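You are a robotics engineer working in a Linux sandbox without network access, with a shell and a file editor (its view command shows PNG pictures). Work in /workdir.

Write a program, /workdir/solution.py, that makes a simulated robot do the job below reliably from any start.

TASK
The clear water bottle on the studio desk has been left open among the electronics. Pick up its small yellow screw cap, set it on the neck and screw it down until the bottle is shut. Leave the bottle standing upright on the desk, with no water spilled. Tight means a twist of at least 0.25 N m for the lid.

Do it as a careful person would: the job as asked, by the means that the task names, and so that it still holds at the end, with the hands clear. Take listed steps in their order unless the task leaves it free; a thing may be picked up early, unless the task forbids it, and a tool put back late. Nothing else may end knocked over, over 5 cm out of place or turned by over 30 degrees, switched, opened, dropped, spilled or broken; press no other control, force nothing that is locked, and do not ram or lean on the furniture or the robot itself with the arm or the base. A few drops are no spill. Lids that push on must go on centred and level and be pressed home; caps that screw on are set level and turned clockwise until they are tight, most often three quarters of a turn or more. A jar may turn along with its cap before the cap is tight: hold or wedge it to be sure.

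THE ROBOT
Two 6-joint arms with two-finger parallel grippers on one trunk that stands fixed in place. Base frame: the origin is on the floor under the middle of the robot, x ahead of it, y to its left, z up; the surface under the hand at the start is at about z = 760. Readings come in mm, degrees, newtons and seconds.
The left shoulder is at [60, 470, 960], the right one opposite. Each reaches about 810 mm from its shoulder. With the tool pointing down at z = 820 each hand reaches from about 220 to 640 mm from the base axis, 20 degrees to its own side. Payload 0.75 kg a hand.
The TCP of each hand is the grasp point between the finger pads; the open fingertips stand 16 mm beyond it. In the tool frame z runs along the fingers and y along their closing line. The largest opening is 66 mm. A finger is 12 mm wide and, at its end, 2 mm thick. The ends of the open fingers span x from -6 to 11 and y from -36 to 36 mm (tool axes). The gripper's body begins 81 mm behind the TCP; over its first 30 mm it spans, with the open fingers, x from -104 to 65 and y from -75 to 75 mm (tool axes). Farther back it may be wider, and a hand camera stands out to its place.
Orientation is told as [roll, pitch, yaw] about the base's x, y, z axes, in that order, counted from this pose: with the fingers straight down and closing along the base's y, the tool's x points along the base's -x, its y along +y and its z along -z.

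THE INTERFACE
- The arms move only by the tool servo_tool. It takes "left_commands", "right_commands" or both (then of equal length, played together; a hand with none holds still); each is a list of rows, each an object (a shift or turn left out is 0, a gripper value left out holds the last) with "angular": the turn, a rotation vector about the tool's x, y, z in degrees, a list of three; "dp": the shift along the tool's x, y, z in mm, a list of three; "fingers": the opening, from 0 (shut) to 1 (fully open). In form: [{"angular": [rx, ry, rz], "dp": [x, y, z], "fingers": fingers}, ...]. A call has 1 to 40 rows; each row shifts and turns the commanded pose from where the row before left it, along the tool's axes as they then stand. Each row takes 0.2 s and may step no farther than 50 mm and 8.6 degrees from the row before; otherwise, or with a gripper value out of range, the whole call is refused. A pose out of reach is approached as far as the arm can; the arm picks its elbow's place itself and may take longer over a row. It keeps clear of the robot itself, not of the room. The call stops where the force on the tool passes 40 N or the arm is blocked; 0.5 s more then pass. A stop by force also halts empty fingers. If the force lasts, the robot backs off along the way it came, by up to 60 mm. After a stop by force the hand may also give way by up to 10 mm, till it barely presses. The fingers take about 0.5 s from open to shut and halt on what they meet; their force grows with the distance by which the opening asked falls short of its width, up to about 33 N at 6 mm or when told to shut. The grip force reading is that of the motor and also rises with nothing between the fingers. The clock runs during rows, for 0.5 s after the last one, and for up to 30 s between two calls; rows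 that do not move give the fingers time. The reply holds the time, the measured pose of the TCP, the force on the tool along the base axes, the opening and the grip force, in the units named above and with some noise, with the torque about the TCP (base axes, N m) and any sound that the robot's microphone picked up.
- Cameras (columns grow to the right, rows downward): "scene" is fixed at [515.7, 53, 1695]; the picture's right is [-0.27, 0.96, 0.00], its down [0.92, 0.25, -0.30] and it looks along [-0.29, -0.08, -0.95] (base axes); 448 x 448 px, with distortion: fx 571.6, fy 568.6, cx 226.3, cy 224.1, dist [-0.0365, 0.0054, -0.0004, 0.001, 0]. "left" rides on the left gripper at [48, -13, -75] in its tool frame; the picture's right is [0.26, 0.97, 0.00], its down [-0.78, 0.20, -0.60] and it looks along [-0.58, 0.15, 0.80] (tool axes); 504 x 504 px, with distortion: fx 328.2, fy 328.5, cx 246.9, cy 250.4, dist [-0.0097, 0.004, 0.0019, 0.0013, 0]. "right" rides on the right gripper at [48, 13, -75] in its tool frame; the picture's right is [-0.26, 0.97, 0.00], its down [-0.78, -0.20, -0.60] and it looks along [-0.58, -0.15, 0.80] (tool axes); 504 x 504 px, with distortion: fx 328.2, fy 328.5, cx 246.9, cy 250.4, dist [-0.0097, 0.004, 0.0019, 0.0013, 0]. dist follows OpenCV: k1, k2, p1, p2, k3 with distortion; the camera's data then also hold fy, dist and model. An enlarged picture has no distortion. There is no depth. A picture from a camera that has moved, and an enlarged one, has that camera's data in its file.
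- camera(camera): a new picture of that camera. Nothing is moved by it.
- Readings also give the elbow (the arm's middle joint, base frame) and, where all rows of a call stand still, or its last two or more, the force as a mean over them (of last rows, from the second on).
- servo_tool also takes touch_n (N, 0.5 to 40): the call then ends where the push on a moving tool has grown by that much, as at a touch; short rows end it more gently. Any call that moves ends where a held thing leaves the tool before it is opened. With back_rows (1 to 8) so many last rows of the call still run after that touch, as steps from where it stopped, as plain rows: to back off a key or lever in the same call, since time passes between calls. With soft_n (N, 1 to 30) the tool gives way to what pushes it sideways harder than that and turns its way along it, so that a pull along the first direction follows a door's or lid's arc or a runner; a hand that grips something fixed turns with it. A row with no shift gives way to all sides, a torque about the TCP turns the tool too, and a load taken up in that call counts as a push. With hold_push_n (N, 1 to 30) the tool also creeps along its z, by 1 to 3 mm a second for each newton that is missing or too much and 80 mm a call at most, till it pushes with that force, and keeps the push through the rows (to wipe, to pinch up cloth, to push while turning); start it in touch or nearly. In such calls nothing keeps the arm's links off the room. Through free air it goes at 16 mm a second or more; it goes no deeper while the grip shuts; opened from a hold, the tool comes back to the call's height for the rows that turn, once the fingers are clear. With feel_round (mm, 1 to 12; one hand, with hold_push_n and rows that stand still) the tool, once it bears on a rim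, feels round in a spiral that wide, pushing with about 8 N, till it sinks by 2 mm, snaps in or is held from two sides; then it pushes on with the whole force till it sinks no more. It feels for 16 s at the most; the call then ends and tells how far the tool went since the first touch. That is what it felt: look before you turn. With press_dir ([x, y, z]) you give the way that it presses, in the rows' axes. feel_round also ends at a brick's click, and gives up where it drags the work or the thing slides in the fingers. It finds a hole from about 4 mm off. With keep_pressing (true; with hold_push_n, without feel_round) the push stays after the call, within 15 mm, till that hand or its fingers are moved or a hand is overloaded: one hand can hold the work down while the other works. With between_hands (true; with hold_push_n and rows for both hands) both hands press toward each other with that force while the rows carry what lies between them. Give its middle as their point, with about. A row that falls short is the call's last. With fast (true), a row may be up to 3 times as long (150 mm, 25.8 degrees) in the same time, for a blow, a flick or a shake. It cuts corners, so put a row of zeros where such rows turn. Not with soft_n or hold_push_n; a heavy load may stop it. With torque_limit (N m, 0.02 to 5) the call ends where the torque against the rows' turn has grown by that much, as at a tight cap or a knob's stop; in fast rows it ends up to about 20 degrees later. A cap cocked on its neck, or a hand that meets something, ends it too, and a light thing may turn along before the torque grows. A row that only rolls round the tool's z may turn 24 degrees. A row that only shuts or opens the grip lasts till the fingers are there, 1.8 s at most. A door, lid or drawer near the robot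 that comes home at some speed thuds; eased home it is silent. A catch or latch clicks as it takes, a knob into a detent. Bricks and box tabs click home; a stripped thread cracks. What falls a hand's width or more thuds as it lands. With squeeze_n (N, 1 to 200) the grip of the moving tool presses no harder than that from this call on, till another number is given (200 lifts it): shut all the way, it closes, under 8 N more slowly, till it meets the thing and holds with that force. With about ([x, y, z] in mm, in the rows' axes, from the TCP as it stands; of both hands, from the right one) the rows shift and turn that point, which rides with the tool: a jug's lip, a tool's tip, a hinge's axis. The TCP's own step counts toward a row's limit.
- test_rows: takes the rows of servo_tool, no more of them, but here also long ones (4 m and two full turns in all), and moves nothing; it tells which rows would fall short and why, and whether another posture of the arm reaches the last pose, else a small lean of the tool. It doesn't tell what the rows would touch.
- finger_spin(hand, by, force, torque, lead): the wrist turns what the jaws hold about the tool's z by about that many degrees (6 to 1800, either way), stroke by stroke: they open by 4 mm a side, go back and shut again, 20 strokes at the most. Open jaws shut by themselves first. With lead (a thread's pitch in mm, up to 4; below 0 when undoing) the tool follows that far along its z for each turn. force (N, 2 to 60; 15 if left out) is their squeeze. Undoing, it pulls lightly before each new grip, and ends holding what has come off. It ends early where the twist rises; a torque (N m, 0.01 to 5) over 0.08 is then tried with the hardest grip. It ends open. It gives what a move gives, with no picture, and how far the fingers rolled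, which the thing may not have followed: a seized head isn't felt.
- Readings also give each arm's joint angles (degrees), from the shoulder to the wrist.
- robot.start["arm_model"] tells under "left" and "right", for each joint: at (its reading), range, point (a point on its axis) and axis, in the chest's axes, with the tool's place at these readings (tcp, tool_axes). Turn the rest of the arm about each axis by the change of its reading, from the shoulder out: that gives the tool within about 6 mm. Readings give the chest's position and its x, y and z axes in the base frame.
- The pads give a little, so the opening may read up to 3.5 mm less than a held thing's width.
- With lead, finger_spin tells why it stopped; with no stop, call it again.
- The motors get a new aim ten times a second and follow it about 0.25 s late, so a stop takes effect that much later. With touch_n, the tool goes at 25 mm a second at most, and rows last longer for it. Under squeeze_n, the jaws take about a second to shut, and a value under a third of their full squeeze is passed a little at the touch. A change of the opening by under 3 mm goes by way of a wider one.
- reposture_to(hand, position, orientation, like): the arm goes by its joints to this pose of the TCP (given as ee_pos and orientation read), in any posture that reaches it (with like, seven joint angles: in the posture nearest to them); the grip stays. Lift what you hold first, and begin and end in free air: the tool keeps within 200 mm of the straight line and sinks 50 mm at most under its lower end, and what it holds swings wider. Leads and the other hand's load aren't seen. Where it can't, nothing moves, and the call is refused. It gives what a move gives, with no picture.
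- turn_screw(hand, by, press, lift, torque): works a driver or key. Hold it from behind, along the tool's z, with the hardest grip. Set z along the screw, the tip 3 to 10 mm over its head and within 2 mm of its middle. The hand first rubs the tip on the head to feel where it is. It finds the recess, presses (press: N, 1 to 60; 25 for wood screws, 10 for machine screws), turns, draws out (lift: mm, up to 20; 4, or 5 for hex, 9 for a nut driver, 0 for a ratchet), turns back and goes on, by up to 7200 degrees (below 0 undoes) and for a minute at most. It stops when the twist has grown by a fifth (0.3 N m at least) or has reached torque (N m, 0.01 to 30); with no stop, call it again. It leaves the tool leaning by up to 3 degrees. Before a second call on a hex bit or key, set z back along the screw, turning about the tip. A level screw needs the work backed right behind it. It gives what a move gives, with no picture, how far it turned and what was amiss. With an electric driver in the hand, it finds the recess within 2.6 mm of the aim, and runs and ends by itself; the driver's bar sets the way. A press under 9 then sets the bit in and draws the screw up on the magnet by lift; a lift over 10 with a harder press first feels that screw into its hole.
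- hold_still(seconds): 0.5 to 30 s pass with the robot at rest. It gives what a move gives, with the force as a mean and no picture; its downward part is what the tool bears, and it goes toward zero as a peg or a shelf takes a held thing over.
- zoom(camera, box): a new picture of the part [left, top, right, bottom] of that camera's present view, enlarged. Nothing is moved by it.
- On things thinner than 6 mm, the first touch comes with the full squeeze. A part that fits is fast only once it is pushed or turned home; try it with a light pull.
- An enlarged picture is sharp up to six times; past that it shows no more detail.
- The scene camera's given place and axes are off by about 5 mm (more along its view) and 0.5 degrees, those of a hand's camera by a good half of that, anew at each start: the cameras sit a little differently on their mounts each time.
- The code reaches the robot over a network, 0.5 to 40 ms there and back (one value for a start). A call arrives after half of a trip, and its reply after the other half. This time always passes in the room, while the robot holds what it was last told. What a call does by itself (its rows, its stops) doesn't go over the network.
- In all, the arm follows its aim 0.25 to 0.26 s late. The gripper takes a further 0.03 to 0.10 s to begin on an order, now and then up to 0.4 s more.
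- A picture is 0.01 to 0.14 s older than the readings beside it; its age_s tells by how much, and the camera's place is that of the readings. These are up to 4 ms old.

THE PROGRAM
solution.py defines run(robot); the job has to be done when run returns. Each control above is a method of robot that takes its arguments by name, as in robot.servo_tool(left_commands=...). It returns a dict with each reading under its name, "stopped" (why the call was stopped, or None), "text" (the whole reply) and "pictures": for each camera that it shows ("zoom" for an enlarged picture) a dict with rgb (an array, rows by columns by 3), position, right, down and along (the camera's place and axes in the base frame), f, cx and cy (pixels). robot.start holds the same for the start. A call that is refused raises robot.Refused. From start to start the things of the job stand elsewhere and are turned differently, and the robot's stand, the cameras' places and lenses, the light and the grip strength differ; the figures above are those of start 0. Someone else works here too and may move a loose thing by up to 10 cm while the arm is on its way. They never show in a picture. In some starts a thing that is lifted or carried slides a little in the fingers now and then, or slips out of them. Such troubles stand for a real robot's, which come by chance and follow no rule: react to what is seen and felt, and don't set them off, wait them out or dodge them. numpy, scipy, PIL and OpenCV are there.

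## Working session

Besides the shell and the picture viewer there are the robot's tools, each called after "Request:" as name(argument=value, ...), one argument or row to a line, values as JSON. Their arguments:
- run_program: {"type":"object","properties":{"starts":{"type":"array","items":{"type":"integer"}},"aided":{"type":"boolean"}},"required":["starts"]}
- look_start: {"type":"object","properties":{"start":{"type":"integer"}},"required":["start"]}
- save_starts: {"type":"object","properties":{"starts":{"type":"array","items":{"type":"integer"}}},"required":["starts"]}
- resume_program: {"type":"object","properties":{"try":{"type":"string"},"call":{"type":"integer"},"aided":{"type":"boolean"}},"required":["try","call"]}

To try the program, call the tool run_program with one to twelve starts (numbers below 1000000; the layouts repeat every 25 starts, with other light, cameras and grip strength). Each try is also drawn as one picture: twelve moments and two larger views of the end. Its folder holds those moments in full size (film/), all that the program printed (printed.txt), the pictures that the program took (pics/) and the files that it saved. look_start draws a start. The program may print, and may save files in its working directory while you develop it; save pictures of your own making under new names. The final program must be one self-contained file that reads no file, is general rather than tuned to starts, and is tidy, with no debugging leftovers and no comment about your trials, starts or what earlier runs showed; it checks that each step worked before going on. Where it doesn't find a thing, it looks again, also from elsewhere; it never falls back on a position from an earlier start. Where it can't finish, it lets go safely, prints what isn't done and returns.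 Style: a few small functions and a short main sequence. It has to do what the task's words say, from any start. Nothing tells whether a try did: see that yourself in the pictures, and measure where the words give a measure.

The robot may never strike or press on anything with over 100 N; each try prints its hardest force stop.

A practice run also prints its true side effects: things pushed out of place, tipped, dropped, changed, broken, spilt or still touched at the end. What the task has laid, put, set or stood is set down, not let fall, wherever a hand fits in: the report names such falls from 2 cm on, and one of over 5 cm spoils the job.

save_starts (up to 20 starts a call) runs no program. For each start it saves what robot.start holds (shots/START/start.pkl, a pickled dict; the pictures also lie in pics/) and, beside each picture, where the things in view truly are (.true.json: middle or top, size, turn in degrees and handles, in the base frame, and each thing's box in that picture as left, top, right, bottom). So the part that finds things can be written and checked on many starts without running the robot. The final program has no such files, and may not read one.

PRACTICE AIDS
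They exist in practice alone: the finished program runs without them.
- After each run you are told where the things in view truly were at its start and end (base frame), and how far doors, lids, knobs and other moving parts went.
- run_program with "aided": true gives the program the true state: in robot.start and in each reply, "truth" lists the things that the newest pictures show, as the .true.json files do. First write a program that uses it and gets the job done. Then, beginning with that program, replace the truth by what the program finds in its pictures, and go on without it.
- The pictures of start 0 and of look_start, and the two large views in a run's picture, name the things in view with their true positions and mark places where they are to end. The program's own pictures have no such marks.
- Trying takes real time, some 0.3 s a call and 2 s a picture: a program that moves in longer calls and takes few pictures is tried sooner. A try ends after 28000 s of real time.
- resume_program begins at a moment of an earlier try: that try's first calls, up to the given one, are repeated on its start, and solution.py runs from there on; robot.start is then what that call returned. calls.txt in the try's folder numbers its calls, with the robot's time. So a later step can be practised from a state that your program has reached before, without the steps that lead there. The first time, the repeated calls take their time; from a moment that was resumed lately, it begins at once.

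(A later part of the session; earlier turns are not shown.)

```bash
cd /workdir; cp dev/final_v1.py solution.py; for d in runs/031_start*; do echo "== $d"; grep "touch \[\|felt\|seated\|TROUBLE\|thud\|left the\|held_cap\|found" $d/notes.txt | grep -v "torque grew" | sed 's/  */ /g; s/c 0\.[0-9]* sh \[[^]]*\].*//; s/the commanded pose is now the measured one//; s/held_cap r c \[[^]]*\]/held/' | cut -c1-150 | head -20 | tr '\n' ';'; echo; done
```

```text
== runs/031_start13
[23 t23] found [512.5 95.3 964.6] [345.2 -10.5 765.4] work [ 410. -106. 955.];[42 t40] held tool [-0.1 0. 16.4] ;[84 t75] held tool [-0.1 0. 16.4] ;[84 t75] TROUBLE the cap has slid toward the fingertips w(407 -111 867 t0 y-104 f760) l(406 -320 789 t4 y-90 f782);[170 t139] found [ 408.8 -108.4 960.7] [ 420.7 -327.4 766.4] work [ 410. -106. 955.];[194 t161] held tool [-2. -0. 10.9] ;[202 t167] held tool [-2. -0. 10.9] ;[205 t171] held tool [-2.2 -0.1 11.2] ;[208 t174] held tool [-2.2 0. 11.3] ;[213 t179] touch [ 0.8 0.5 22.4] [ 401.8 -102.4 992.3];[214 t186] felt [ 2.4 -0.9 16. ] [ 403.3 -103.9 985.9];[216 t195] seated [-0.7 -5.4 11.8] pulled [-1.5 -1.1 0.4] 30.00;
== runs/031_start16
[23 t25] found [403.7 39.4 964. ] [490.5 -67.3 764.4] work [ 410. -106. 955.];[67 t66] held tool [-0.2 -0. 16.7] ;[109 t102] held tool [-0.5 -0. 18.1] ;[109 t102] TROUBLE the cap has slid toward the fingertips w(417 -112 867 t0 y-32 f760) l(405 -316 792 t3 y-92 f784);[196 t173] found [ 419.4 -116.2 962.2] [ 405.4 -328.2 766.8] work [ 410. -106. 955.];[215 t192] held tool [-1.2 0.1 9.6] ;[222 t197] held tool [-1.2 0.1 9.6] ;[225 t201] held tool [-1. -0. 9.7] ;[229 t204] held tool [-1. 0. 9.7] ;[236 t212] touch [ 0.5 0. 13.8] [ 422.9 -114.5 982.4];[238 t221] seated [ 4.2 -0.9 16.4] pulled [-1.4 -1. -0. ] 30.10;
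== runs/031_start18
[24 t23] found [334.7 78.1 964. ] [ 337.8 -118.4 766.9] work [337.8 -48.4 955. ];[43 t41] held tool [-1.2 0.1 17.1] ;[76 t67] held tool [-1.3 0.1 17.3] ;[76 t67] TROUBLE the cap has slid toward the fingertips w(342 -50 867 t0 y-85 f760) l(335 -318 798 t1 y-90 f791);[160 t132] found [318.8 -45.2 929.5] [ 320. -316.5 770.5] work [320. -37.2 955. ];[163 t137] TROUBLE the right hand lost sight of the cap w(342 -50 866 t0 y-85 f760) l(342 -315 766 t0 y-89 f760);[251 t190] found [322. -43.1 947.8] [ 340.1 -312.1 766.1] work [340.1 -49.9 955. ];[273 t211] held tool [-0.1 0.3 11. ] ;[299 t234] held tool [-0.1 0.3 11. ] ;[302 t238] held tool [-0.2 0.2 11.1] ;[306 t241] held tool [-0.1 0.2 10.9] ;[316 t252] touch [ 0.4 -0.2 13.2] [359.9 -64.8 985.5];[318 t261] seated [ 3.2 -6.2 16.3] pulled [-1.7 -0.6 0.5] 29.80;
== runs/031_start24
[27 t25] found [409.8 14. 964.4] [ 435.7 -222.2 766. ] work [ 410. -106.1 955. ];[45 t42] held tool [-0.4 0.1 16.6] ;[80 t72] held tool [-0.4 0.1 16.6] ;[80 t72] TROUBLE the cap has slid toward the fingertips w(399 -108 867 t0 y10 f760) l(408 -317 793 t2 y-90 f786);[166 t138] found [ 404. -113.1 962.5] [ 414.1 -315.2 765.8] work [ 410. -106.1 955. ];[184 t156] held tool [ 0.7 0.1 10.5] ;[190 t160] held tool [ 0.7 0.1 10.5] ;[193 t164] held tool [ 0.6 0. 10.5] ;[197 t167] held tool [ 0.7 0. 10.5] ;[202 t172] touch [ 0.4 0.7 22.3] [ 397.5 -107.6 991.9];[203 t190] felt [-0.7 -0.7 14.2] [ 396.4 -109.1 983.8];[205 t199] seated [-8.1 -5.9 14.4] pulled [-2.5 -1.2 0.2] 29.80;
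== runs/031_start27
[24 t24] found [359.1 56.3 963. ] [ 441. -112.8 765.6] work [ 410. -106. 955.];[48 t45] held tool [-1. 0.1 16.9] ;[85 t77] held tool [-1.2 0.1 17.8] ;[85 t77] TROUBLE the cap has slid toward the fingertips w(415 -109 867 t0 y0 f760) l(404 -316 791 t5 y-92 f783);[174 t144] found [ 417.8 -111.5 962.5] [ 396.3 -324.9 768.5] work [ 410. -106. 955.];[199 t167] held tool [-0.6 0.2 11.1] ;[205 t172] held tool [-0.6 0.2 11.1] ;[208 t176] held tool [-0.7 0.1 11.2] ;[211 t178] held tool [-0.7 0.1 11.2] ;[218 t186] touch [-0. -0.5 25.4] [ 426.4 -110.2 991.1];[219 t203] felt [-6. -1.4 21.8] [ 420.6 -111. 987.5];[221 t212] seated [ 5.1 -1.4 19.2] pulled [-2. -0.6 0.5] 30.10;
== runs/031_start62
[24 t23] found [401.8 10.5 960.2] [ 341.7 -118.9 765.2] work [401.8 -98.1 955. ];[78 t70] held tool [ 0.6 0.2 17.6] ;[113 t98] held tool [ 0.5 0.1 17.7] ;[113 t98] TROUBLE the cap has slid toward the fingertips w(405 -104 867 t0 y-160 f760) l(399 -320 793 t1 y-90 f786);[200 t162] found [ 408. -111.7 957.5] [ 403. -336.6 766.1] work [ 408. -103.9 955. ];[225 t186] held tool [-0.6 0.2 11.5] ;[235 t194] held tool [-0.6 0.2 11.5] ;[238 t198] held tool [-0.6 0.2 11.5] ;[241 t200] held tool [-0.7 0.2 11.5] ;[246 t205] touch [ 0.1 -0.4 22.6] [ 408.2 -105.6 991.7];[247 t208] felt [ 0.6 0.6 15.2] [ 408.7 -104.7 984.3];[249 t217] seated [ 1.7 -1.1 14.9] pulled [-2.1 -1.1 0.6] 30.30;
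```

```bash
cd /workdir; cat dev/final.sh; sh dev/final.sh; wc solution.py; awk 'length>120' solution.py | wc -l; grep -n "note\|truth" solution.py; cat solution.py | sed -n 1,330p
```

```text
cd /workdir; cat dev/p1_vision.py dev/p2_hand.py dev/p3_task.py | grep -v "^ *note(" > solution.py
  703  4079 32494 solution.py
0
"""Screw the yellow cap onto the open water bottle.

The right hand picks up the cap. The left hand takes the bottle by its shoulder, stands it within the right
arm's reach and holds it while the right hand sets the cap on the neck and turns it tight. Both hands are
steered by their own cameras: by the cap, and by the yellow ring that sits under the bottle's thread.
Lengths are in mm and angles in degrees.
"""
import warnings
from collections import namedtuple

import cv2
import numpy as np
from scipy.ndimage import map_coordinates
from scipy.spatial.transform import Rotation

UP = np.array([0.0, 0.0, 1.0])
FLAT = np.array([1.0, 1.0, 0.0])
TOOL_DOWN = np.diag([-1.0, 1.0, -1.0])
DESK_Z = 760.0
BOX = np.array([(x, y, z) for x in (-1, 1) for y in (-1, 1) for z in (-1, 1)])

# Round parts: circles (radius, height over the middle) and the height of the middle when on the desk.
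Shape = namedtuple("Shape", "name circles z")
CAP = Shape("cap", ((15.4, -6.5), (15.4, 5.0), (14.9, 6.1), (13.9, 6.5)), DESK_Z + 6.5)
RING = Shape("bottle", ((15.4, -2.0), (15.4, 2.0)), DESK_Z + 195.0)
SHUT = Shape("capped neck", ((15.2, -13.0), *CAP.circles), DESK_Z + 210.0)
NECK_RADIUS = 14.0
NECK_HEIGHT = 17.0  # the mouth over the ring's middle

# Outline of one open finger as its hand's camera sees it (tool axes); the other is its mirror image.
FINGER = np.array([(13.0, 49.4, -14.3), (7.7, 33.2, 16.2), (-2.4, 33.0, 15.8), (-12.4, 35.7, -12.1)])

Fit = namedtuple("Fit", "share centre axis")


class Trouble(Exception):
    """A step did not work."""


# ---------------------------------------------------------------- geometry

def unit(v):
    return v / np.linalg.norm(v, axis=-1, keepdims=True)


def turn(vector):
    return Rotation.from_rotvec(vector, degrees=True).as_matrix()


def turn_between(old, new):
    """Rotation vector (base axes) that takes one orientation to another."""
    return Rotation.from_matrix(new @ old.T).as_rotvec(degrees=True)


def lean(axis):
    """The rotation that tips the vertical onto this axis."""
    return Rotation.align_vectors([axis], [UP])[0].as_matrix()


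def angle(a, b):
    return np.degrees(np.arctan2(np.linalg.norm(np.cross(a, b)), a @ b))


def heading(degrees):
    return turn(UP * degrees)[:, 0]


def grid(centre, half, step):
    spans = [np.arange(-h, h + 1e-6, step) for h in np.broadcast_to(half, 3)]
    return centre + np.stack(np.meshgrid(*spans), -1).reshape(-1, 3)


# ---------------------------------------------------------------- pictures

def project(pic, points):
    d = points - pic["position"]
    depth = np.maximum(d @ pic["along"], 1.0)
    x, y = d @ pic["right"] / depth, d @ pic["down"] / depth
    k1, k2 = pic.get("dist", (0, 0))[:2]
    r2 = np.minimum(x * x + y * y, 2.0)
    bend = 1 + k1 * r2 + k2 * r2 * r2
    return np.stack([pic["cx"] + pic["f"] * x * bend, pic["cy"] + pic.get("fy", pic["f"]) * y * bend], -1)


def sample(image, pixels):
    return map_coordinates(image, [pixels[..., 1], pixels[..., 0]], order=1, mode="constant")


def in_picture(pic, pixels):
    return np.all((pixels > 3) & (pixels < np.array(pic["rgb"].shape[1::-1]) - 4), axis=-1)


def yellowness(pic):
    r, g, b = np.moveaxis(pic["rgb"].astype(np.float32), 2, 0)
    return 2 * np.clip((np.minimum(r, g) - b) / (np.maximum(r, g) + 25), 0, 0.5)


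def uncovered(pic, cap):
    """1 for the pixels that a held cap (if any) leaves free, else 0."""
    free = np.ones(pic["rgb"].shape[:2], np.uint8)
    if cap is not None:
        rim = project(pic, cap + 1.1 * outline(pic, CAP, cap)[0])
        cv2.fillConvexPoly(free, rim.round().astype(np.int32), 0)
    return free


def zoom_box(pic, points):
    """The square part of a camera's view that holds these points, at most six times enlarged."""
    size = pic["rgb"].shape[0]
    pixels = np.clip(project(pic, points), 0, size)
    half = np.clip(np.ptp(pixels, axis=0).max(), size / 6, size) / 2
    middle = np.clip((pixels.min(axis=0) + pixels.max(axis=0)) / 2, half, size - half)
    return [int(round(v)) for v in (*(middle - half), *(middle + half))]


def outline(pic, shape, centre, axis=UP):
    """Rim points (from the centre) that make up a part's silhouette, and their outward normals in the picture."""
    sight = unit(pic["position"] - centre + 1e-3)
    side = unit(np.cross(axis, sight))
    a = np.radians(np.arange(0, 360, 3.0))[:, None]
    radial = np.cos(a) * np.cross(side, axis) + np.sin(a) * side
    points = np.vstack([r * radial + z * axis for r, z in shape.circles])
    points = points[cv2.convexHull(project(pic, centre + points).astype(np.float32), returnPoints=False)[:, 0]]
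    if shape is RING:  # the clear neck bends the view of the ring's far side
        path = points[:, None] + np.linspace(0, NECK_HEIGHT, 9)[:, None] * sight / max(sight @ axis, 0.3)
        points = points[np.linalg.norm(np.cross(path, axis), axis=2).min(axis=1) > NECK_RADIUS]
    pixels = project(pic, centre + points)
    normals = unit(project(pic, centre + points + 0.001 * np.cross(axis, points)) - pixels) @ [[0, 1], [-1, 0]]
    return points, normals * np.sign(np.sum(normals * (pixels - project(pic, centre)), axis=1))[:, None]


def search(pic, shape, places, behind=None):
    """The place where the part's silhouette is most yellow inside and least outside, and that contrast."""
    yellow = yellowness(pic) * uncovered(pic, behind)
    places = places[in_picture(pic, project(pic, places))]
    cells = np.floor(places / 60) @ [1, 100, 10000]
    best = (None, 0.0)
    for cell in np.unique(cells):
        group = places[cells == cell]
        rim = outline(pic, shape, group.mean(axis=0))[0][::3]
        sight = unit(pic["position"] - group.mean(axis=0))
        out = unit(rim - np.outer(rim @ sight, sight))

        def mean(offsets):
            return sample(yellow, project(pic, group[:, None] + offsets)).mean(axis=1)

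        group = group[mean((rim - out)[::5]) > 0.03]
        if len(group):
            band, middle = mean(rim - out), mean(0.4 * rim)  # a ring is hollow; glare may whiten a cap's middle
            score = (band - 0.5 * middle if shape is RING else 0.75 * band + 0.25 * middle) - mean(rim + 2.5 * out)
            if score.max() > best[1]:
                best = (group[score.argmax()], score.max())
    return best


def find_edges(pic, pixels, normals, reach):
    """How far along each normal (within reach, in pixels) the yellow ends, and whether it does end there."""
    r, g, b = np.moveaxis(pic["rgb"].astype(np.float32), 2, 0)
    steps = np.linspace(-1, 1, 61) * max(reach, 3.0)
    level = sample(cv2.GaussianBlur((r + g) / 2 - b, (0, 0), 1.0), pixels[:, None] + steps[:, None] * normals[:, None])
    fall = -np.gradient(level, axis=1)
    rough = np.argmax(fall / (np.maximum(level, 0) + 40) * np.exp(-(steps / steps[-1]) ** 2), axis=1)
    offset = steps[np.argmax(fall * (np.abs(steps - steps[rough][:, None]) <= 2.5), axis=1)]
    inner, outer = (sample(yellowness(pic), pixels + (offset + gap)[:, None] * normals) for gap in (-3, 3))
    return offset, (inner - outer > 0.2) & (np.abs(offset) < steps[-1])


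def fit(pic, shape, centre, free_tilt=False, behind=None):
    """Pull a part's outline onto the edge of the yellow. Gives the share of it that fits, and its pose."""
    axis = UP
    for reach in (3.0, 3.0, 2.5, 2.0, 1.5, 1.0, 0.8, 0.6, 0.6):
        scale = pic["f"] / max((centre - pic["position"]) @ pic["along"], 30)
        points, normals = outline(pic, shape, centre, axis)
        pixels = project(pic, centre + points)
        shown = in_picture(pic, pixels) & (sample(uncovered(pic, behind), pixels) > 0)
        offset, sharp = find_edges(pic, pixels, normals, reach * scale)
        offset, sharp = offset / scale, sharp & shown
        tilts = lean(axis).T[:2 if free_tilt else 0]
        moves = [*np.eye(3), *(np.radians(np.cross(t, points)) for t in tilts)]
        slopes = np.stack([np.sum((project(pic, centre + points + 0.01 * m) - pixels) * normals, axis=1)
                           for m in moves], axis=1) / (0.01 * scale)
        step = np.zeros(len(moves))
        for width in (1.0, 0.5, 0.3, 0.3):
            weighted = slopes.T * sharp / (1 + ((offset - slopes @ step) / (width * reach)) ** 2) ** 2
            step = np.linalg.solve(weighted @ slopes + 0.01 * reach * np.eye(len(moves)), weighted @ offset)
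        centre, axis = centre + step[:3], turn(step[3:] @ tilts) @ axis
    fits = sharp & (np.abs(offset - slopes @ step) < max(0.35, 1 / scale))
    return Fit(fits.sum() / max(shown.sum(), 35), centre, axis)


def mount_error(pic):
    """How far a hand's camera sits from its given place, told by its open fingers (pic in tool axes)."""
    light = cv2.GaussianBlur(np.log(pic["rgb"].astype(np.float32).sum(axis=2) + 30), (0, 0), 1.0)
    corners = np.array([FINGER, (FINGER * [1, -1, 1])[::-1]])
    starts, runs = corners[:, :-1].reshape(-1, 1, 3), np.diff(corners, axis=1).reshape(-1, 1, 3)
    points = starts + runs * np.linspace(0.05, 0.95, 12)[:, None]
    normals = unit(project(pic, points + 0.01 * runs) - project(pic, points)) @ [[0, 1], [-1, 0]]
    error = np.zeros(3)
    for half, step, gap, limit in ((10, 1.0, 2.0, 0.3), (1.6, 0.2, 0.7, 0.6)):
        errors = grid(error, half, step)
        pixels = project(pic, points - errors[:, None, None])
        contrast = sample(light, pixels + gap * normals) - sample(light, pixels - gap * normals)
        error = errors[np.clip(contrast, -limit, limit).mean(axis=(1, 2)).argmax()]
    return error


# ---------------------------------------------------------------- one arm with its camera

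class Hand:
    """Places are in the frame of this arm's own readings. Its wrist truly stands some degrees off: that is skew."""

    JOINTS = [0, 1, 3, 4, 5, 6]
    NUDGE = np.array([0.07, 0.5, 0.14, 0.14, 0.14, 0.14])  # least change of aim for a joint that sticks

    def __init__(self, robot, side):
        self.robot, self.side = robot, side
        model, chest = robot.start["arm_model"][side], np.array(robot.start["chest axes"]).T
        origin = np.array(robot.start["chest position"])
        self.home, self.limits = np.array(model["at"])[self.JOINTS], np.array(model["range"])[self.JOINTS]
        self.pivots = np.array(model["point"])[self.JOINTS] @ chest.T + origin
        self.axes = unit(np.array(model["axis"])[self.JOINTS] @ chest.T)
        self.home_pose = chest @ model["tcp"] + origin, chest @ np.array(model["tool_axes"]).T
        self.shoulder = self.pivots[1]
        self.skew = np.eye(3)
        self.read(robot.start, anew=True)
        pic = robot.start["pictures"][side]
        self.lens = {**pic, **{k: self.rotation.T @ pic[k] for k in ("right", "down", "along")},
                     "position": self.to_tool(pic["position"])}
        self.lens["position"] = self.lens["position"] + mount_error(self.lens)

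    def read(self, reply, anew=False):
        """Take over a reply's readings; with anew, the commanded pose is no longer known any better than they."""
        side = self.side
        self.position = np.array(reply[side + "_ee_pos"], float)
        turned = Rotation.from_euler("xyz", reply[side + "_orientation"], degrees=True).as_matrix()
        self.rotation = self.skew @ turned @ TOOL_DOWN
        self.joints = np.array(reply[side + "_joint angles"])[self.JOINTS]
        self.width = reply[side + "_width"]
        self.twist = -np.array(reply[side + "_wrist_torque"]) @ self.rotation[:, 2]
        if anew:
            self.aim, self.aim_rotation = self.position, self.rotation
        return reply

    def to_tool(self, point):
        return (point - self.position) @ self.rotation

    def to_base(self, point):
        return self.position + self.rotation @ point

    def error(self, position, rotation):
        """The shift and the turn that the tool still lacks of a pose."""
        return position - self.position, turn_between(self.rotation, rotation)

    def kinematics(self, joints):
        """The tool's place, its orientation and the Jacobian (mm and degrees per degree)."""
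        rotation, shift, axes, pivots = np.eye(3), np.zeros(3), [], []
        for axis, pivot, change in zip(self.axes, self.pivots, joints - self.home):
            axes.append(rotation @ axis)
            pivots.append(rotation @ pivot + shift)
            rotation = rotation @ turn(axis * change)
            shift = pivots[-1] - rotation @ pivot
        position = rotation @ self.home_pose[0] + shift
        jacobian = np.vstack([np.radians(np.cross(axes, position - pivots)).T, np.transpose(axes)])
        return position, rotation @ self.home_pose[1], jacobian

    def posture(self, position, rotation, like):
        """Joint angles near these that reach a pose well inside the joints' ranges, or None."""
        joints = np.array(like, float)
        for _ in range(40):
            here, turned, jacobian = self.kinematics(joints)
            error = np.r_[position - here, turn_between(turned, rotation)]
            if np.abs(error).max() < 0.05:
                joints = (joints + 180) % 360 - 180
                inside = np.all(joints > self.limits[:, 0] + 5) and np.all(joints < self.limits[:, 1] - 5)
                return joints if inside else None
            change = np.linalg.solve(jacobian.T @ jacobian + 1e-3 * np.eye(6), jacobian.T @ error)
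            joints += change * min(1, 20 / np.abs(change).max())
        return None

    def along_rows(self, shift):
        return self.skew @ shift @ self.aim_rotation

    def servo(self, rows, **options):
        reply = self.robot.servo_tool(**{self.side + "_commands": rows}, **options)
        strayed = reply["stopped"] or "out of reach" in reply["text"] or "hold_push_n" in options
        return self.read(reply, anew=bool(strayed))

    def shift(self, shift=(0, 0, 0), twist=(0, 0, 0), step=30.0, pace=8.0, rest=0, **options):
        """Shift and turn the commanded pose (base axes) in even rows. Tells why it stopped short, if it did."""
        shift, twist = np.array(shift, float), np.array(twist, float)
        count = int(np.clip(np.ceil(max(np.linalg.norm(shift) / step, np.linalg.norm(twist) / pace)), 1, 40))
        rows = []
        for _ in range(count):
            rows.append({"dp": (self.along_rows(shift) / count).tolist(),
                         "angular": (twist @ self.aim_rotation / count).tolist()})
            self.aim_rotation = turn(twist / count) @ self.aim_rotation
        self.aim, width = self.aim + shift, self.width
        stopped = self.servo(rows + [{}] * rest, **options)["stopped"]
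        return "it lost what it held" if self.width < width - 10 else stopped

    def move(self, position, rotation=None, **options):
        """A straight move through free air."""
        twist = np.zeros(3) if rotation is None else turn_between(self.aim_rotation, rotation)
        stopped = self.shift(position - self.aim, twist, **options)
        if stopped:
            raise Trouble(f"the {self.side} hand was held up: {stopped}")

    def steer(self, position, rotation, **options):
        """Like move, but the command keeps the lead that it has over the tool."""
        self.move(self.aim + position - self.position, rotation @ self.rotation.T @ self.aim_rotation, **options)

    def withdraw(self, position):
        """Go to a free place; a stop by the joints' friction doesn't end that."""
        for _ in range(3):
            if not self.shift(position - self.position, step=12):
                return

    def settle(self, position, rotation, within=(1.0, 1.0, 2.0), degrees=1.0, fine=False):
        """Work off the joints' friction till the tool reads within so much (tool axes) of a pose.

        The shoulder sticks worst; small errors, and with fine all errors, are left to the other joints.
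        """
        asked = before = np.zeros(6)
        weights = np.array([1, 1, 1, 0.3, 0.3, 0.3])
        for _ in range(16):
            error = np.concatenate(self.error(position, rotation))
            if np.all(np.abs(error[:3] @ rotation) <= within) and (fine or np.linalg.norm(error[3:]) <= degrees):
                return True
            jacobian = self.kinematics(self.joints)[2]
            change = np.linalg.lstsq(jacobian, error, rcond=1e-3)[0]
```

```bash
cd /workdir; sed -n 330,710p solution.py
```

```text
            change = np.linalg.lstsq(jacobian, error, rcond=1e-3)[0]
            if fine or abs(change[1]) < 0.4 * degrees:
                others = weights[:, None] * jacobian * [1, 0, 1, 1, 1, 1]
                change = np.linalg.lstsq(others, weights * error, rcond=1e-3)[0]
            stuck = (change * asked > 0) & (np.abs(change) > 0.7 * np.abs(before)) & (np.abs(change) > 0.4 * self.NUDGE)
            before = change
            asked = np.where(stuck, np.sign(change) * np.maximum(np.abs(change), self.NUDGE), change)
            if self.shift(*np.split(jacobian @ asked, 2), step=10):
                break
        return False

    def lower(self, position, rotation, within):
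        """Let the tool down over a place till it bears lightly on something, steering it on the way."""
        still = 0
        for _ in range(12):
            height, (shift, twist) = self.position[2], self.error(position, rotation)
            if still >= 3 and np.linalg.norm(shift * FLAT) < within:
                return
            if self.shift(shift * FLAT, twist, rest=2, hold_push_n=3, press_dir=self.along_rows(-UP).tolist()):
                return
            still = still + 1 if height - self.position[2] < 1 else 0

    def grip(self, opening, squeeze=200):
        self.servo([{"fingers": opening / 66}, {}, {}], squeeze_n=squeeze)
        return self.width

    def swing(self, position, rotation, like):
        """Go by the joints to a pose, in the posture nearest to these angles."""
        rotation = self.skew.T @ rotation
        joints = self.posture(position, rotation, like)
        if joints is None:
            raise Trouble(f"the {self.side} arm can't reach its place")
        with warnings.catch_warnings():  # a level tool's roll and yaw are not unique
            warnings.simplefilter("ignore")
            orientation = Rotation.from_matrix(rotation @ TOOL_DOWN).as_euler("xyz", degrees=True)
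        self.read(self.robot.reposture_to(hand=self.side, position=position.tolist(), orientation=orientation.tolist(),
                                          like=np.insert(joints, 2, 0).tolist()), anew=True)

    def picture(self, points):
        """An enlarged picture of these points."""
        pose = {k: self.rotation @ self.lens[k] for k in ("right", "down", "along")}
        pose["position"] = self.to_base(self.lens["position"])
        reply = self.robot.zoom(camera=self.side, box=zoom_box({**self.lens, **pose}, points))
        return {**reply["pictures"]["zoom"], **pose}

    def spot(self, shape, guess, spread, behind=None):
        """A picture of the space within spread of a guess, and the likeliest place of a part in it or None."""
        half = np.broadcast_to(spread, 3)
        pic = self.picture(guess + BOX * (half + [17, 17, 8]))
        centre, contrast = search(pic, shape, grid(guess, half, 2.0 + half[0] / 60), behind)
        return pic, centre if contrast > 0.2 else None

    def look(self, shape, guess, spread, level=False, behind=None):
        """The middle of a part, or None. With level, the part is known to stand upright and tells the skew."""
        pic, centre = self.spot(shape, guess, spread, behind)
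        if centre is None:
            return None
        sight = centre - pic["position"]
        fits = [fit(pic, shape, centre + farther * sight, level, behind) for farther in (0, 0.08, -0.08)]
        share, centre, axis = max(fits, key=lambda f: f.share)
        if share < 0.6 or angle(axis, UP) > 15:
            return None
        upright = lean(axis).T
        self.skew, self.rotation = upright @ self.skew, upright @ self.rotation
        self.aim_rotation = upright @ self.aim_rotation
        return self.position + upright @ (centre - self.position)


# ---------------------------------------------------------------- finding things

LEFTWARD = np.array([0.0, 1.0, 0.0])
FROM_ABOVE = turn(90 * UP) @ TOOL_DOWN  # the right hand, its camera looking to the left
VANTAGES = np.array([(400, -190, 1070), (330, -120, 1070), (430, -360, 1070), (350, -500, 1070)], float)
PATCHES = [(x, y) for y in (40, -120, -280, 200, -440) for x in (420, 270, 570)]


def see(hand, shape, guess, spread, **options):
    centre = hand.look(shape, guess, spread, **options)
    if centre is None:
        raise Trouble(f"the {hand.side} hand lost sight of the {shape.name}")
    return centre


def aloft(right, point):
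    """The place over a point, or as near as the right arm gets to it, that is clear of the bottle."""
    away = (point - right.shoulder)[:2]
    return np.r_[right.shoulder[:2] + away * min(1, 470 / np.linalg.norm(away)), 1050]


def find(right, shape):
    """Search the desk patch by patch, from one vantage after another."""
    right.move(aloft(right, right.position))
    for vantage in VANTAGES:
        right.move(vantage, FROM_ABOVE)
        for patch in PATCHES:
            centre = right.spot(shape, np.r_[patch, shape.z], (90, 90, 14))[1]
            if centre is not None:
                centre = right.look(shape, centre, 25, level=shape is RING)
            if centre is not None and abs(centre[2] - shape.z) < 30:
                return centre
    raise Trouble(f"the {shape.name} is not to be seen")


# ---------------------------------------------------------------- the bottle (left hand)

REACH_IN = heading(-80)
FROM_SIDE = np.column_stack([UP, np.cross(REACH_IN, UP), REACH_IN])  # the left hand, its camera on top
SIDE_JOINTS = (50, 0, 130, -30, -50, -160)
LEFT_REST = np.array([330.0, 300.0, 1090.0])
NECK, SHOULDER = 1.0, 25.0  # below the ring: where the bottle is carried, and where it is held against the twist
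LIFT = 20.0


def close_in(left, ring):
    """Bring the open fingers down round the bottle's neck."""
    left.move(ring - 25 * REACH_IN + 35 * UP, FROM_SIDE)
    ring = see(left, RING, ring, 14, level=True)
    left.move(ring - 7 * UP, FROM_SIDE, step=10)


def reach_bottle(left, place):
    """Come at the bottle from the side, looking for it anew at each stage."""
    left.swing(place - 130 * REACH_IN + 105 * UP, FROM_SIDE, SIDE_JOINTS)
    ring = see(left, RING, place, 60)
    left.move(ring - 100 * REACH_IN + 75 * UP, FROM_SIDE)
    close_in(left, see(left, RING, ring, 25, level=True))


def ring_at_hand(left):
    return see(left, RING, np.r_[left.position[:2], RING.z], (30, 30, 14))


def holds_bottle(left):
    return 18 < left.width < 45


def grip_bottle(left, ring, below):
    left.settle(ring - below * UP, FROM_SIDE, (2, 1, 2), fine=True)
    if np.linalg.norm(ring - below * UP - left.position) > 5:
        raise Trouble("the left hand doesn't get to the bottle")
    left.grip(0)
    if not holds_bottle(left):
        raise Trouble("the left hand missed the bottle")


def hangs_by(left):
    """How far the gripped bottle's ring is below the fingers."""
    ring = left.spot(RING, left.position - 10 * UP, (2, 2, 24))[1] if holds_bottle(left) else None
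    return np.inf if ring is None else (left.position - ring)[2]


def lift_over(left, way):
    """Lift the gripped bottle a little, take it along this way and stand it down: at once, if it slides."""
    start, rotation = left.position + LIFT * UP, left.rotation
    if left.settle(start, rotation, (4, 8, 8), 2):
        left.shift(-8 * UP)  # takes back the command's lead, or the arm would leap as it sets off
    for share in np.linspace(0, 1, 2 + int(np.linalg.norm(way) / 25))[1:]:
        if hangs_by(left) > 7 or left.shift(*left.error(start + share * way, rotation), step=8):
            break
    if hangs_by(left) < 14:  # otherwise it is on the desk already
        left.lower(left.position, rotation, 8)


def release_bottle(left):
    """Open the fingers round the neck. If they have come off it, they first rise clear of the mouth."""
    slipped = not holds_bottle(left)
    if slipped:
        left.settle(left.position + 20 * UP, left.rotation, (6, 8, 8), 3)
    left.grip(66)
    if slipped:
        close_in(left, ring_at_hand(left))


def carry_bottle(left, shift):
    """Stand the bottle so far from where it is. Gives the place of its ring."""
    ring = ring_at_hand(left)
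    goal = ring + shift
    for _ in range(10):
        way = (goal - ring) * FLAT
        if np.linalg.norm(way) < 15:
            return ring
        grip_bottle(left, ring, NECK)
        lift_over(left, way)
        release_bottle(left)
        ring = ring_at_hand(left)
    raise Trouble("the bottle won't be carried")


# ---------------------------------------------------------------- the cap (right hand)

CAP_IN_HAND = np.array([0.0, 0.0, 11.5])
WAITING_Y = -320.0  # where the right hand keeps out of the bottle's way
DESK_REACH = 620.0  # from its shoulder: no cap that seems farther can be taken from above
PITCH = 3.0


def holds_cap(right):
    return 26 < right.width < 34


def held_cap(right):
    if not holds_cap(right):
        raise Trouble("the cap is not in the hand")
    return see(right, CAP, right.to_base(CAP_IN_HAND), 6)


def grip_cap(right, shape, cap, rotation):
    """Centre the open fingers on the cap by eye and shut them."""
    for _ in range(3):
        right.settle(cap - rotation @ CAP_IN_HAND, rotation, (0.7, 0.8, 1), fine=True)
        cap = see(right, shape, cap, 6)
        if np.all(np.abs(right.to_tool(cap) - CAP_IN_HAND) < 1.5):
            break
    right.grip(0)
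    if not holds_cap(right):
        raise Trouble("the right hand missed the cap")


def pick_cap(right, cap):
    """Take the cap from the desk, looking for it anew at each stage."""
    if np.linalg.norm((cap - right.shoulder)[:2]) > DESK_REACH:
        raise Trouble("the cap lies out of the right arm's reach")
    right.move(aloft(right, cap - 100 * LEFTWARD), FROM_ABOVE)
    right.move(cap - 100 * LEFTWARD + 110 * UP)
    cap = see(right, CAP, cap, 40)
    for back, above, spread in ((100, 50, 12), (0, 45, 10), (0, 25, 6)):
        right.steer(cap - back * LEFTWARD + above * UP, FROM_ABOVE)
        right.settle(cap - back * LEFTWARD + above * UP, FROM_ABOVE, (2, 2, 4))
        cap = see(right, CAP, cap, spread, level=back > 0)
    right.steer(cap - FROM_ABOVE @ CAP_IN_HAND, FROM_ABOVE, step=5)
    grip_cap(right, CAP, cap, FROM_ABOVE)
    right.move(right.aim + 35 * UP, step=10)
    held_cap(right)


def put_down_cap(right):
    """Let the held cap down onto the desk, away from the bottle."""
    right.withdraw(right.position + 30 * UP)
    right.withdraw(np.r_[right.position[0], WAITING_Y, right.position[2]])
    right.withdraw(np.r_[right.position[:2], CAP.z + 45])
    right.lower(right.position, right.rotation, 8)


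def twist_cap(right, by, **options):
    """Turn the held cap clockwise along its thread. Tells whether the twist stopped it."""
    down = right.aim_rotation[:, 2]
    return right.shift(by * PITCH / 360 * down, by * down, pace=5, **options)


def regrip(right, cap):
    """Let go of the cap on the neck, wind the wrist back and take the cap anew."""
    position, rotation = right.position, right.rotation
    right.grip(50)
    right.settle(position, rotation, (3, 3, 3), fine=True)
    back = right.joints[5] + 165
    right.shift(twist=-back * right.aim_rotation[:, 2], pace=20)
    grip_cap(right, SHUT, cap, turn(back * UP) @ rotation)


def lower_cap(right, ring, again):
    """Line the held cap up with the neck by eye and let it down over it. Gives its place in the hand."""
    right.move(ring + 5 * LEFTWARD + 63 * UP, FROM_ABOVE)
    right.settle(ring + 5 * LEFTWARD + 54 * UP, FROM_ABOVE, (3, 3, 5), 1.5)
    cap = held_cap(right)
    ring, in_hand = see(right, RING, ring, 10, behind=cap), right.to_tool(cap)
    right.lower(ring - FROM_ABOVE @ in_hand, FROM_ABOVE, 1.0)
    on_rim = (right.to_base(in_hand) - ring)[2] > NECK_HEIGHT + 2
    if holds_cap(right) and (on_rim or again):
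        right.servo([{}] * 5, hold_push_n=3, feel_round=5)
    if holds_cap(right):
        return in_hand
    regrip(right, ring + NECK_HEIGHT * UP)  # it has slipped out right over the neck
    return CAP_IN_HAND


def set_cap(right, place):
    """Start the cap on the thread; a light pull tells that it has caught. Gives the cap's place."""
    right.move(np.r_[right.aim[:2], place[2] + 75])
    right.move(place - 110 * LEFTWARD + 75 * UP)
    ring = see(right, RING, place, 40, behind=held_cap(right))
    for attempt in range(4):
        in_hand = lower_cap(right, ring, again=attempt > 0)
        twist_cap(right, 120, hold_push_n=3, torque_limit=0.25, about=in_hand.tolist())
        cap = right.to_base(in_hand)
        right.servo([{}] * 15, hold_push_n=3, press_dir=right.along_rows(UP).tolist())
        if (right.to_base(in_hand) - cap)[2] < 6 or not holds_cap(right):
            regrip(right, cap)
            return cap
    raise Trouble("the cap doesn't take the thread")


def screw_down(right, cap):
    """Run the cap down in long strokes, then nip it up in short ones. Gives the twist that it took."""
    twists = []
    for _ in range(50):
        if right.joints[5] > (165 if twists else 125) or not holds_cap(right):
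            regrip(right, cap)
        stopped = twist_cap(right, 4, rest=3) if twists else twist_cap(right, 40, rest=3, torque_limit=0.25)
        twists = twists + [right.twist] if stopped or right.twist > 0.17 else []
        if twists and (twists[-1] > 0.45 or len(twists) > 8 and np.median(twists[-5:]) > 0.33):
            return max(twists)
    raise Trouble("the cap is on the bottle, but not tight")


# ---------------------------------------------------------------- the job

RIGHT_REACH = 505.0  # from its shoulder, with the hand over the bottle


def work_place(right, bottle, cap):
    """A place for the bottle that both arms reach. Between the bottle's x and the cap's there is desk."""
    x = np.clip(410, *sorted((bottle[0], cap[0])))
    return np.array([x, right.shoulder[1] + np.sqrt(RIGHT_REACH ** 2 - (x - right.shoulder[0]) ** 2), RING.z])


def bring_together(left, right):
    """Take the cap in the right hand, and hold the bottle at the work place with the left. Gives that place."""
    left.swing(LEFT_REST, TOOL_DOWN, left.home)
    bottle, cap = find(right, RING), find(right, CAP)
    right.move(VANTAGES[2])
    reach_bottle(left, bottle)
    bottle = find(right, RING)  # it may have been moved in the meantime
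    place = work_place(right, bottle, cap)
    if np.linalg.norm((bottle - cap)[:2]) < 155 or bottle[1] < cap[1]:  # no room for the right hand
        aside = (cap[1] + 175 - bottle[1]) * LEFTWARD
        carry_bottle(left, aside)
        bottle = bottle + aside
    pick_cap(right, cap)
    right.move(np.r_[place[0], WAITING_Y, right.aim[2]])
    grip_bottle(left, carry_bottle(left, place - bottle), SHOULDER)
    if right.to_tool(held_cap(right))[2] > CAP_IN_HAND[2] + 3:
        raise Trouble("the cap has slid toward the fingertips")
    return place


def let_go(left, right):
    """Open both hands and take them clear of the bottle."""
    right.grip(66)
    right.withdraw(right.position + 50 * UP)
    right.withdraw(right.position - 100 * LEFTWARD)
    right.withdraw(aloft(right, right.position))
    left.grip(66)
    if left.position[2] < 1040:
        left.withdraw(np.r_[(left.position - 130 * REACH_IN)[:2], 1060])


def put_cap_on(left, right):
    """Get the cap onto the thread, beginning afresh whenever a thing has moved or slipped."""
    for _ in range(5):
        try:
            return set_cap(right, bring_together(left, right))
        except (Trouble, right.robot.Refused) as trouble:
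            print(f"Starting over: {trouble}.")
            if holds_cap(right):
                put_down_cap(right)
            let_go(left, right)
    raise Trouble("the cap is not on the bottle")


def run(robot):
    left, right = Hand(robot, "left"), Hand(robot, "right")
    try:
        cap = put_cap_on(left, right)
        twist = screw_down(right, cap)
    except (Trouble, robot.Refused) as trouble:
        let_go(left, right)
        print(f"Not done: {trouble}.")
        return
    let_go(left, right)
    right.shift(twist=turn_between(right.rotation, FROM_ABOVE))
    if right.look(SHUT, cap, 25) is None:
        print("The cap was turned tight, but the bottle is not seen standing in its place.")
    else:
        print(f"The bottle is shut and stands upright; the last twist read {twist:.2f} N m.")
```

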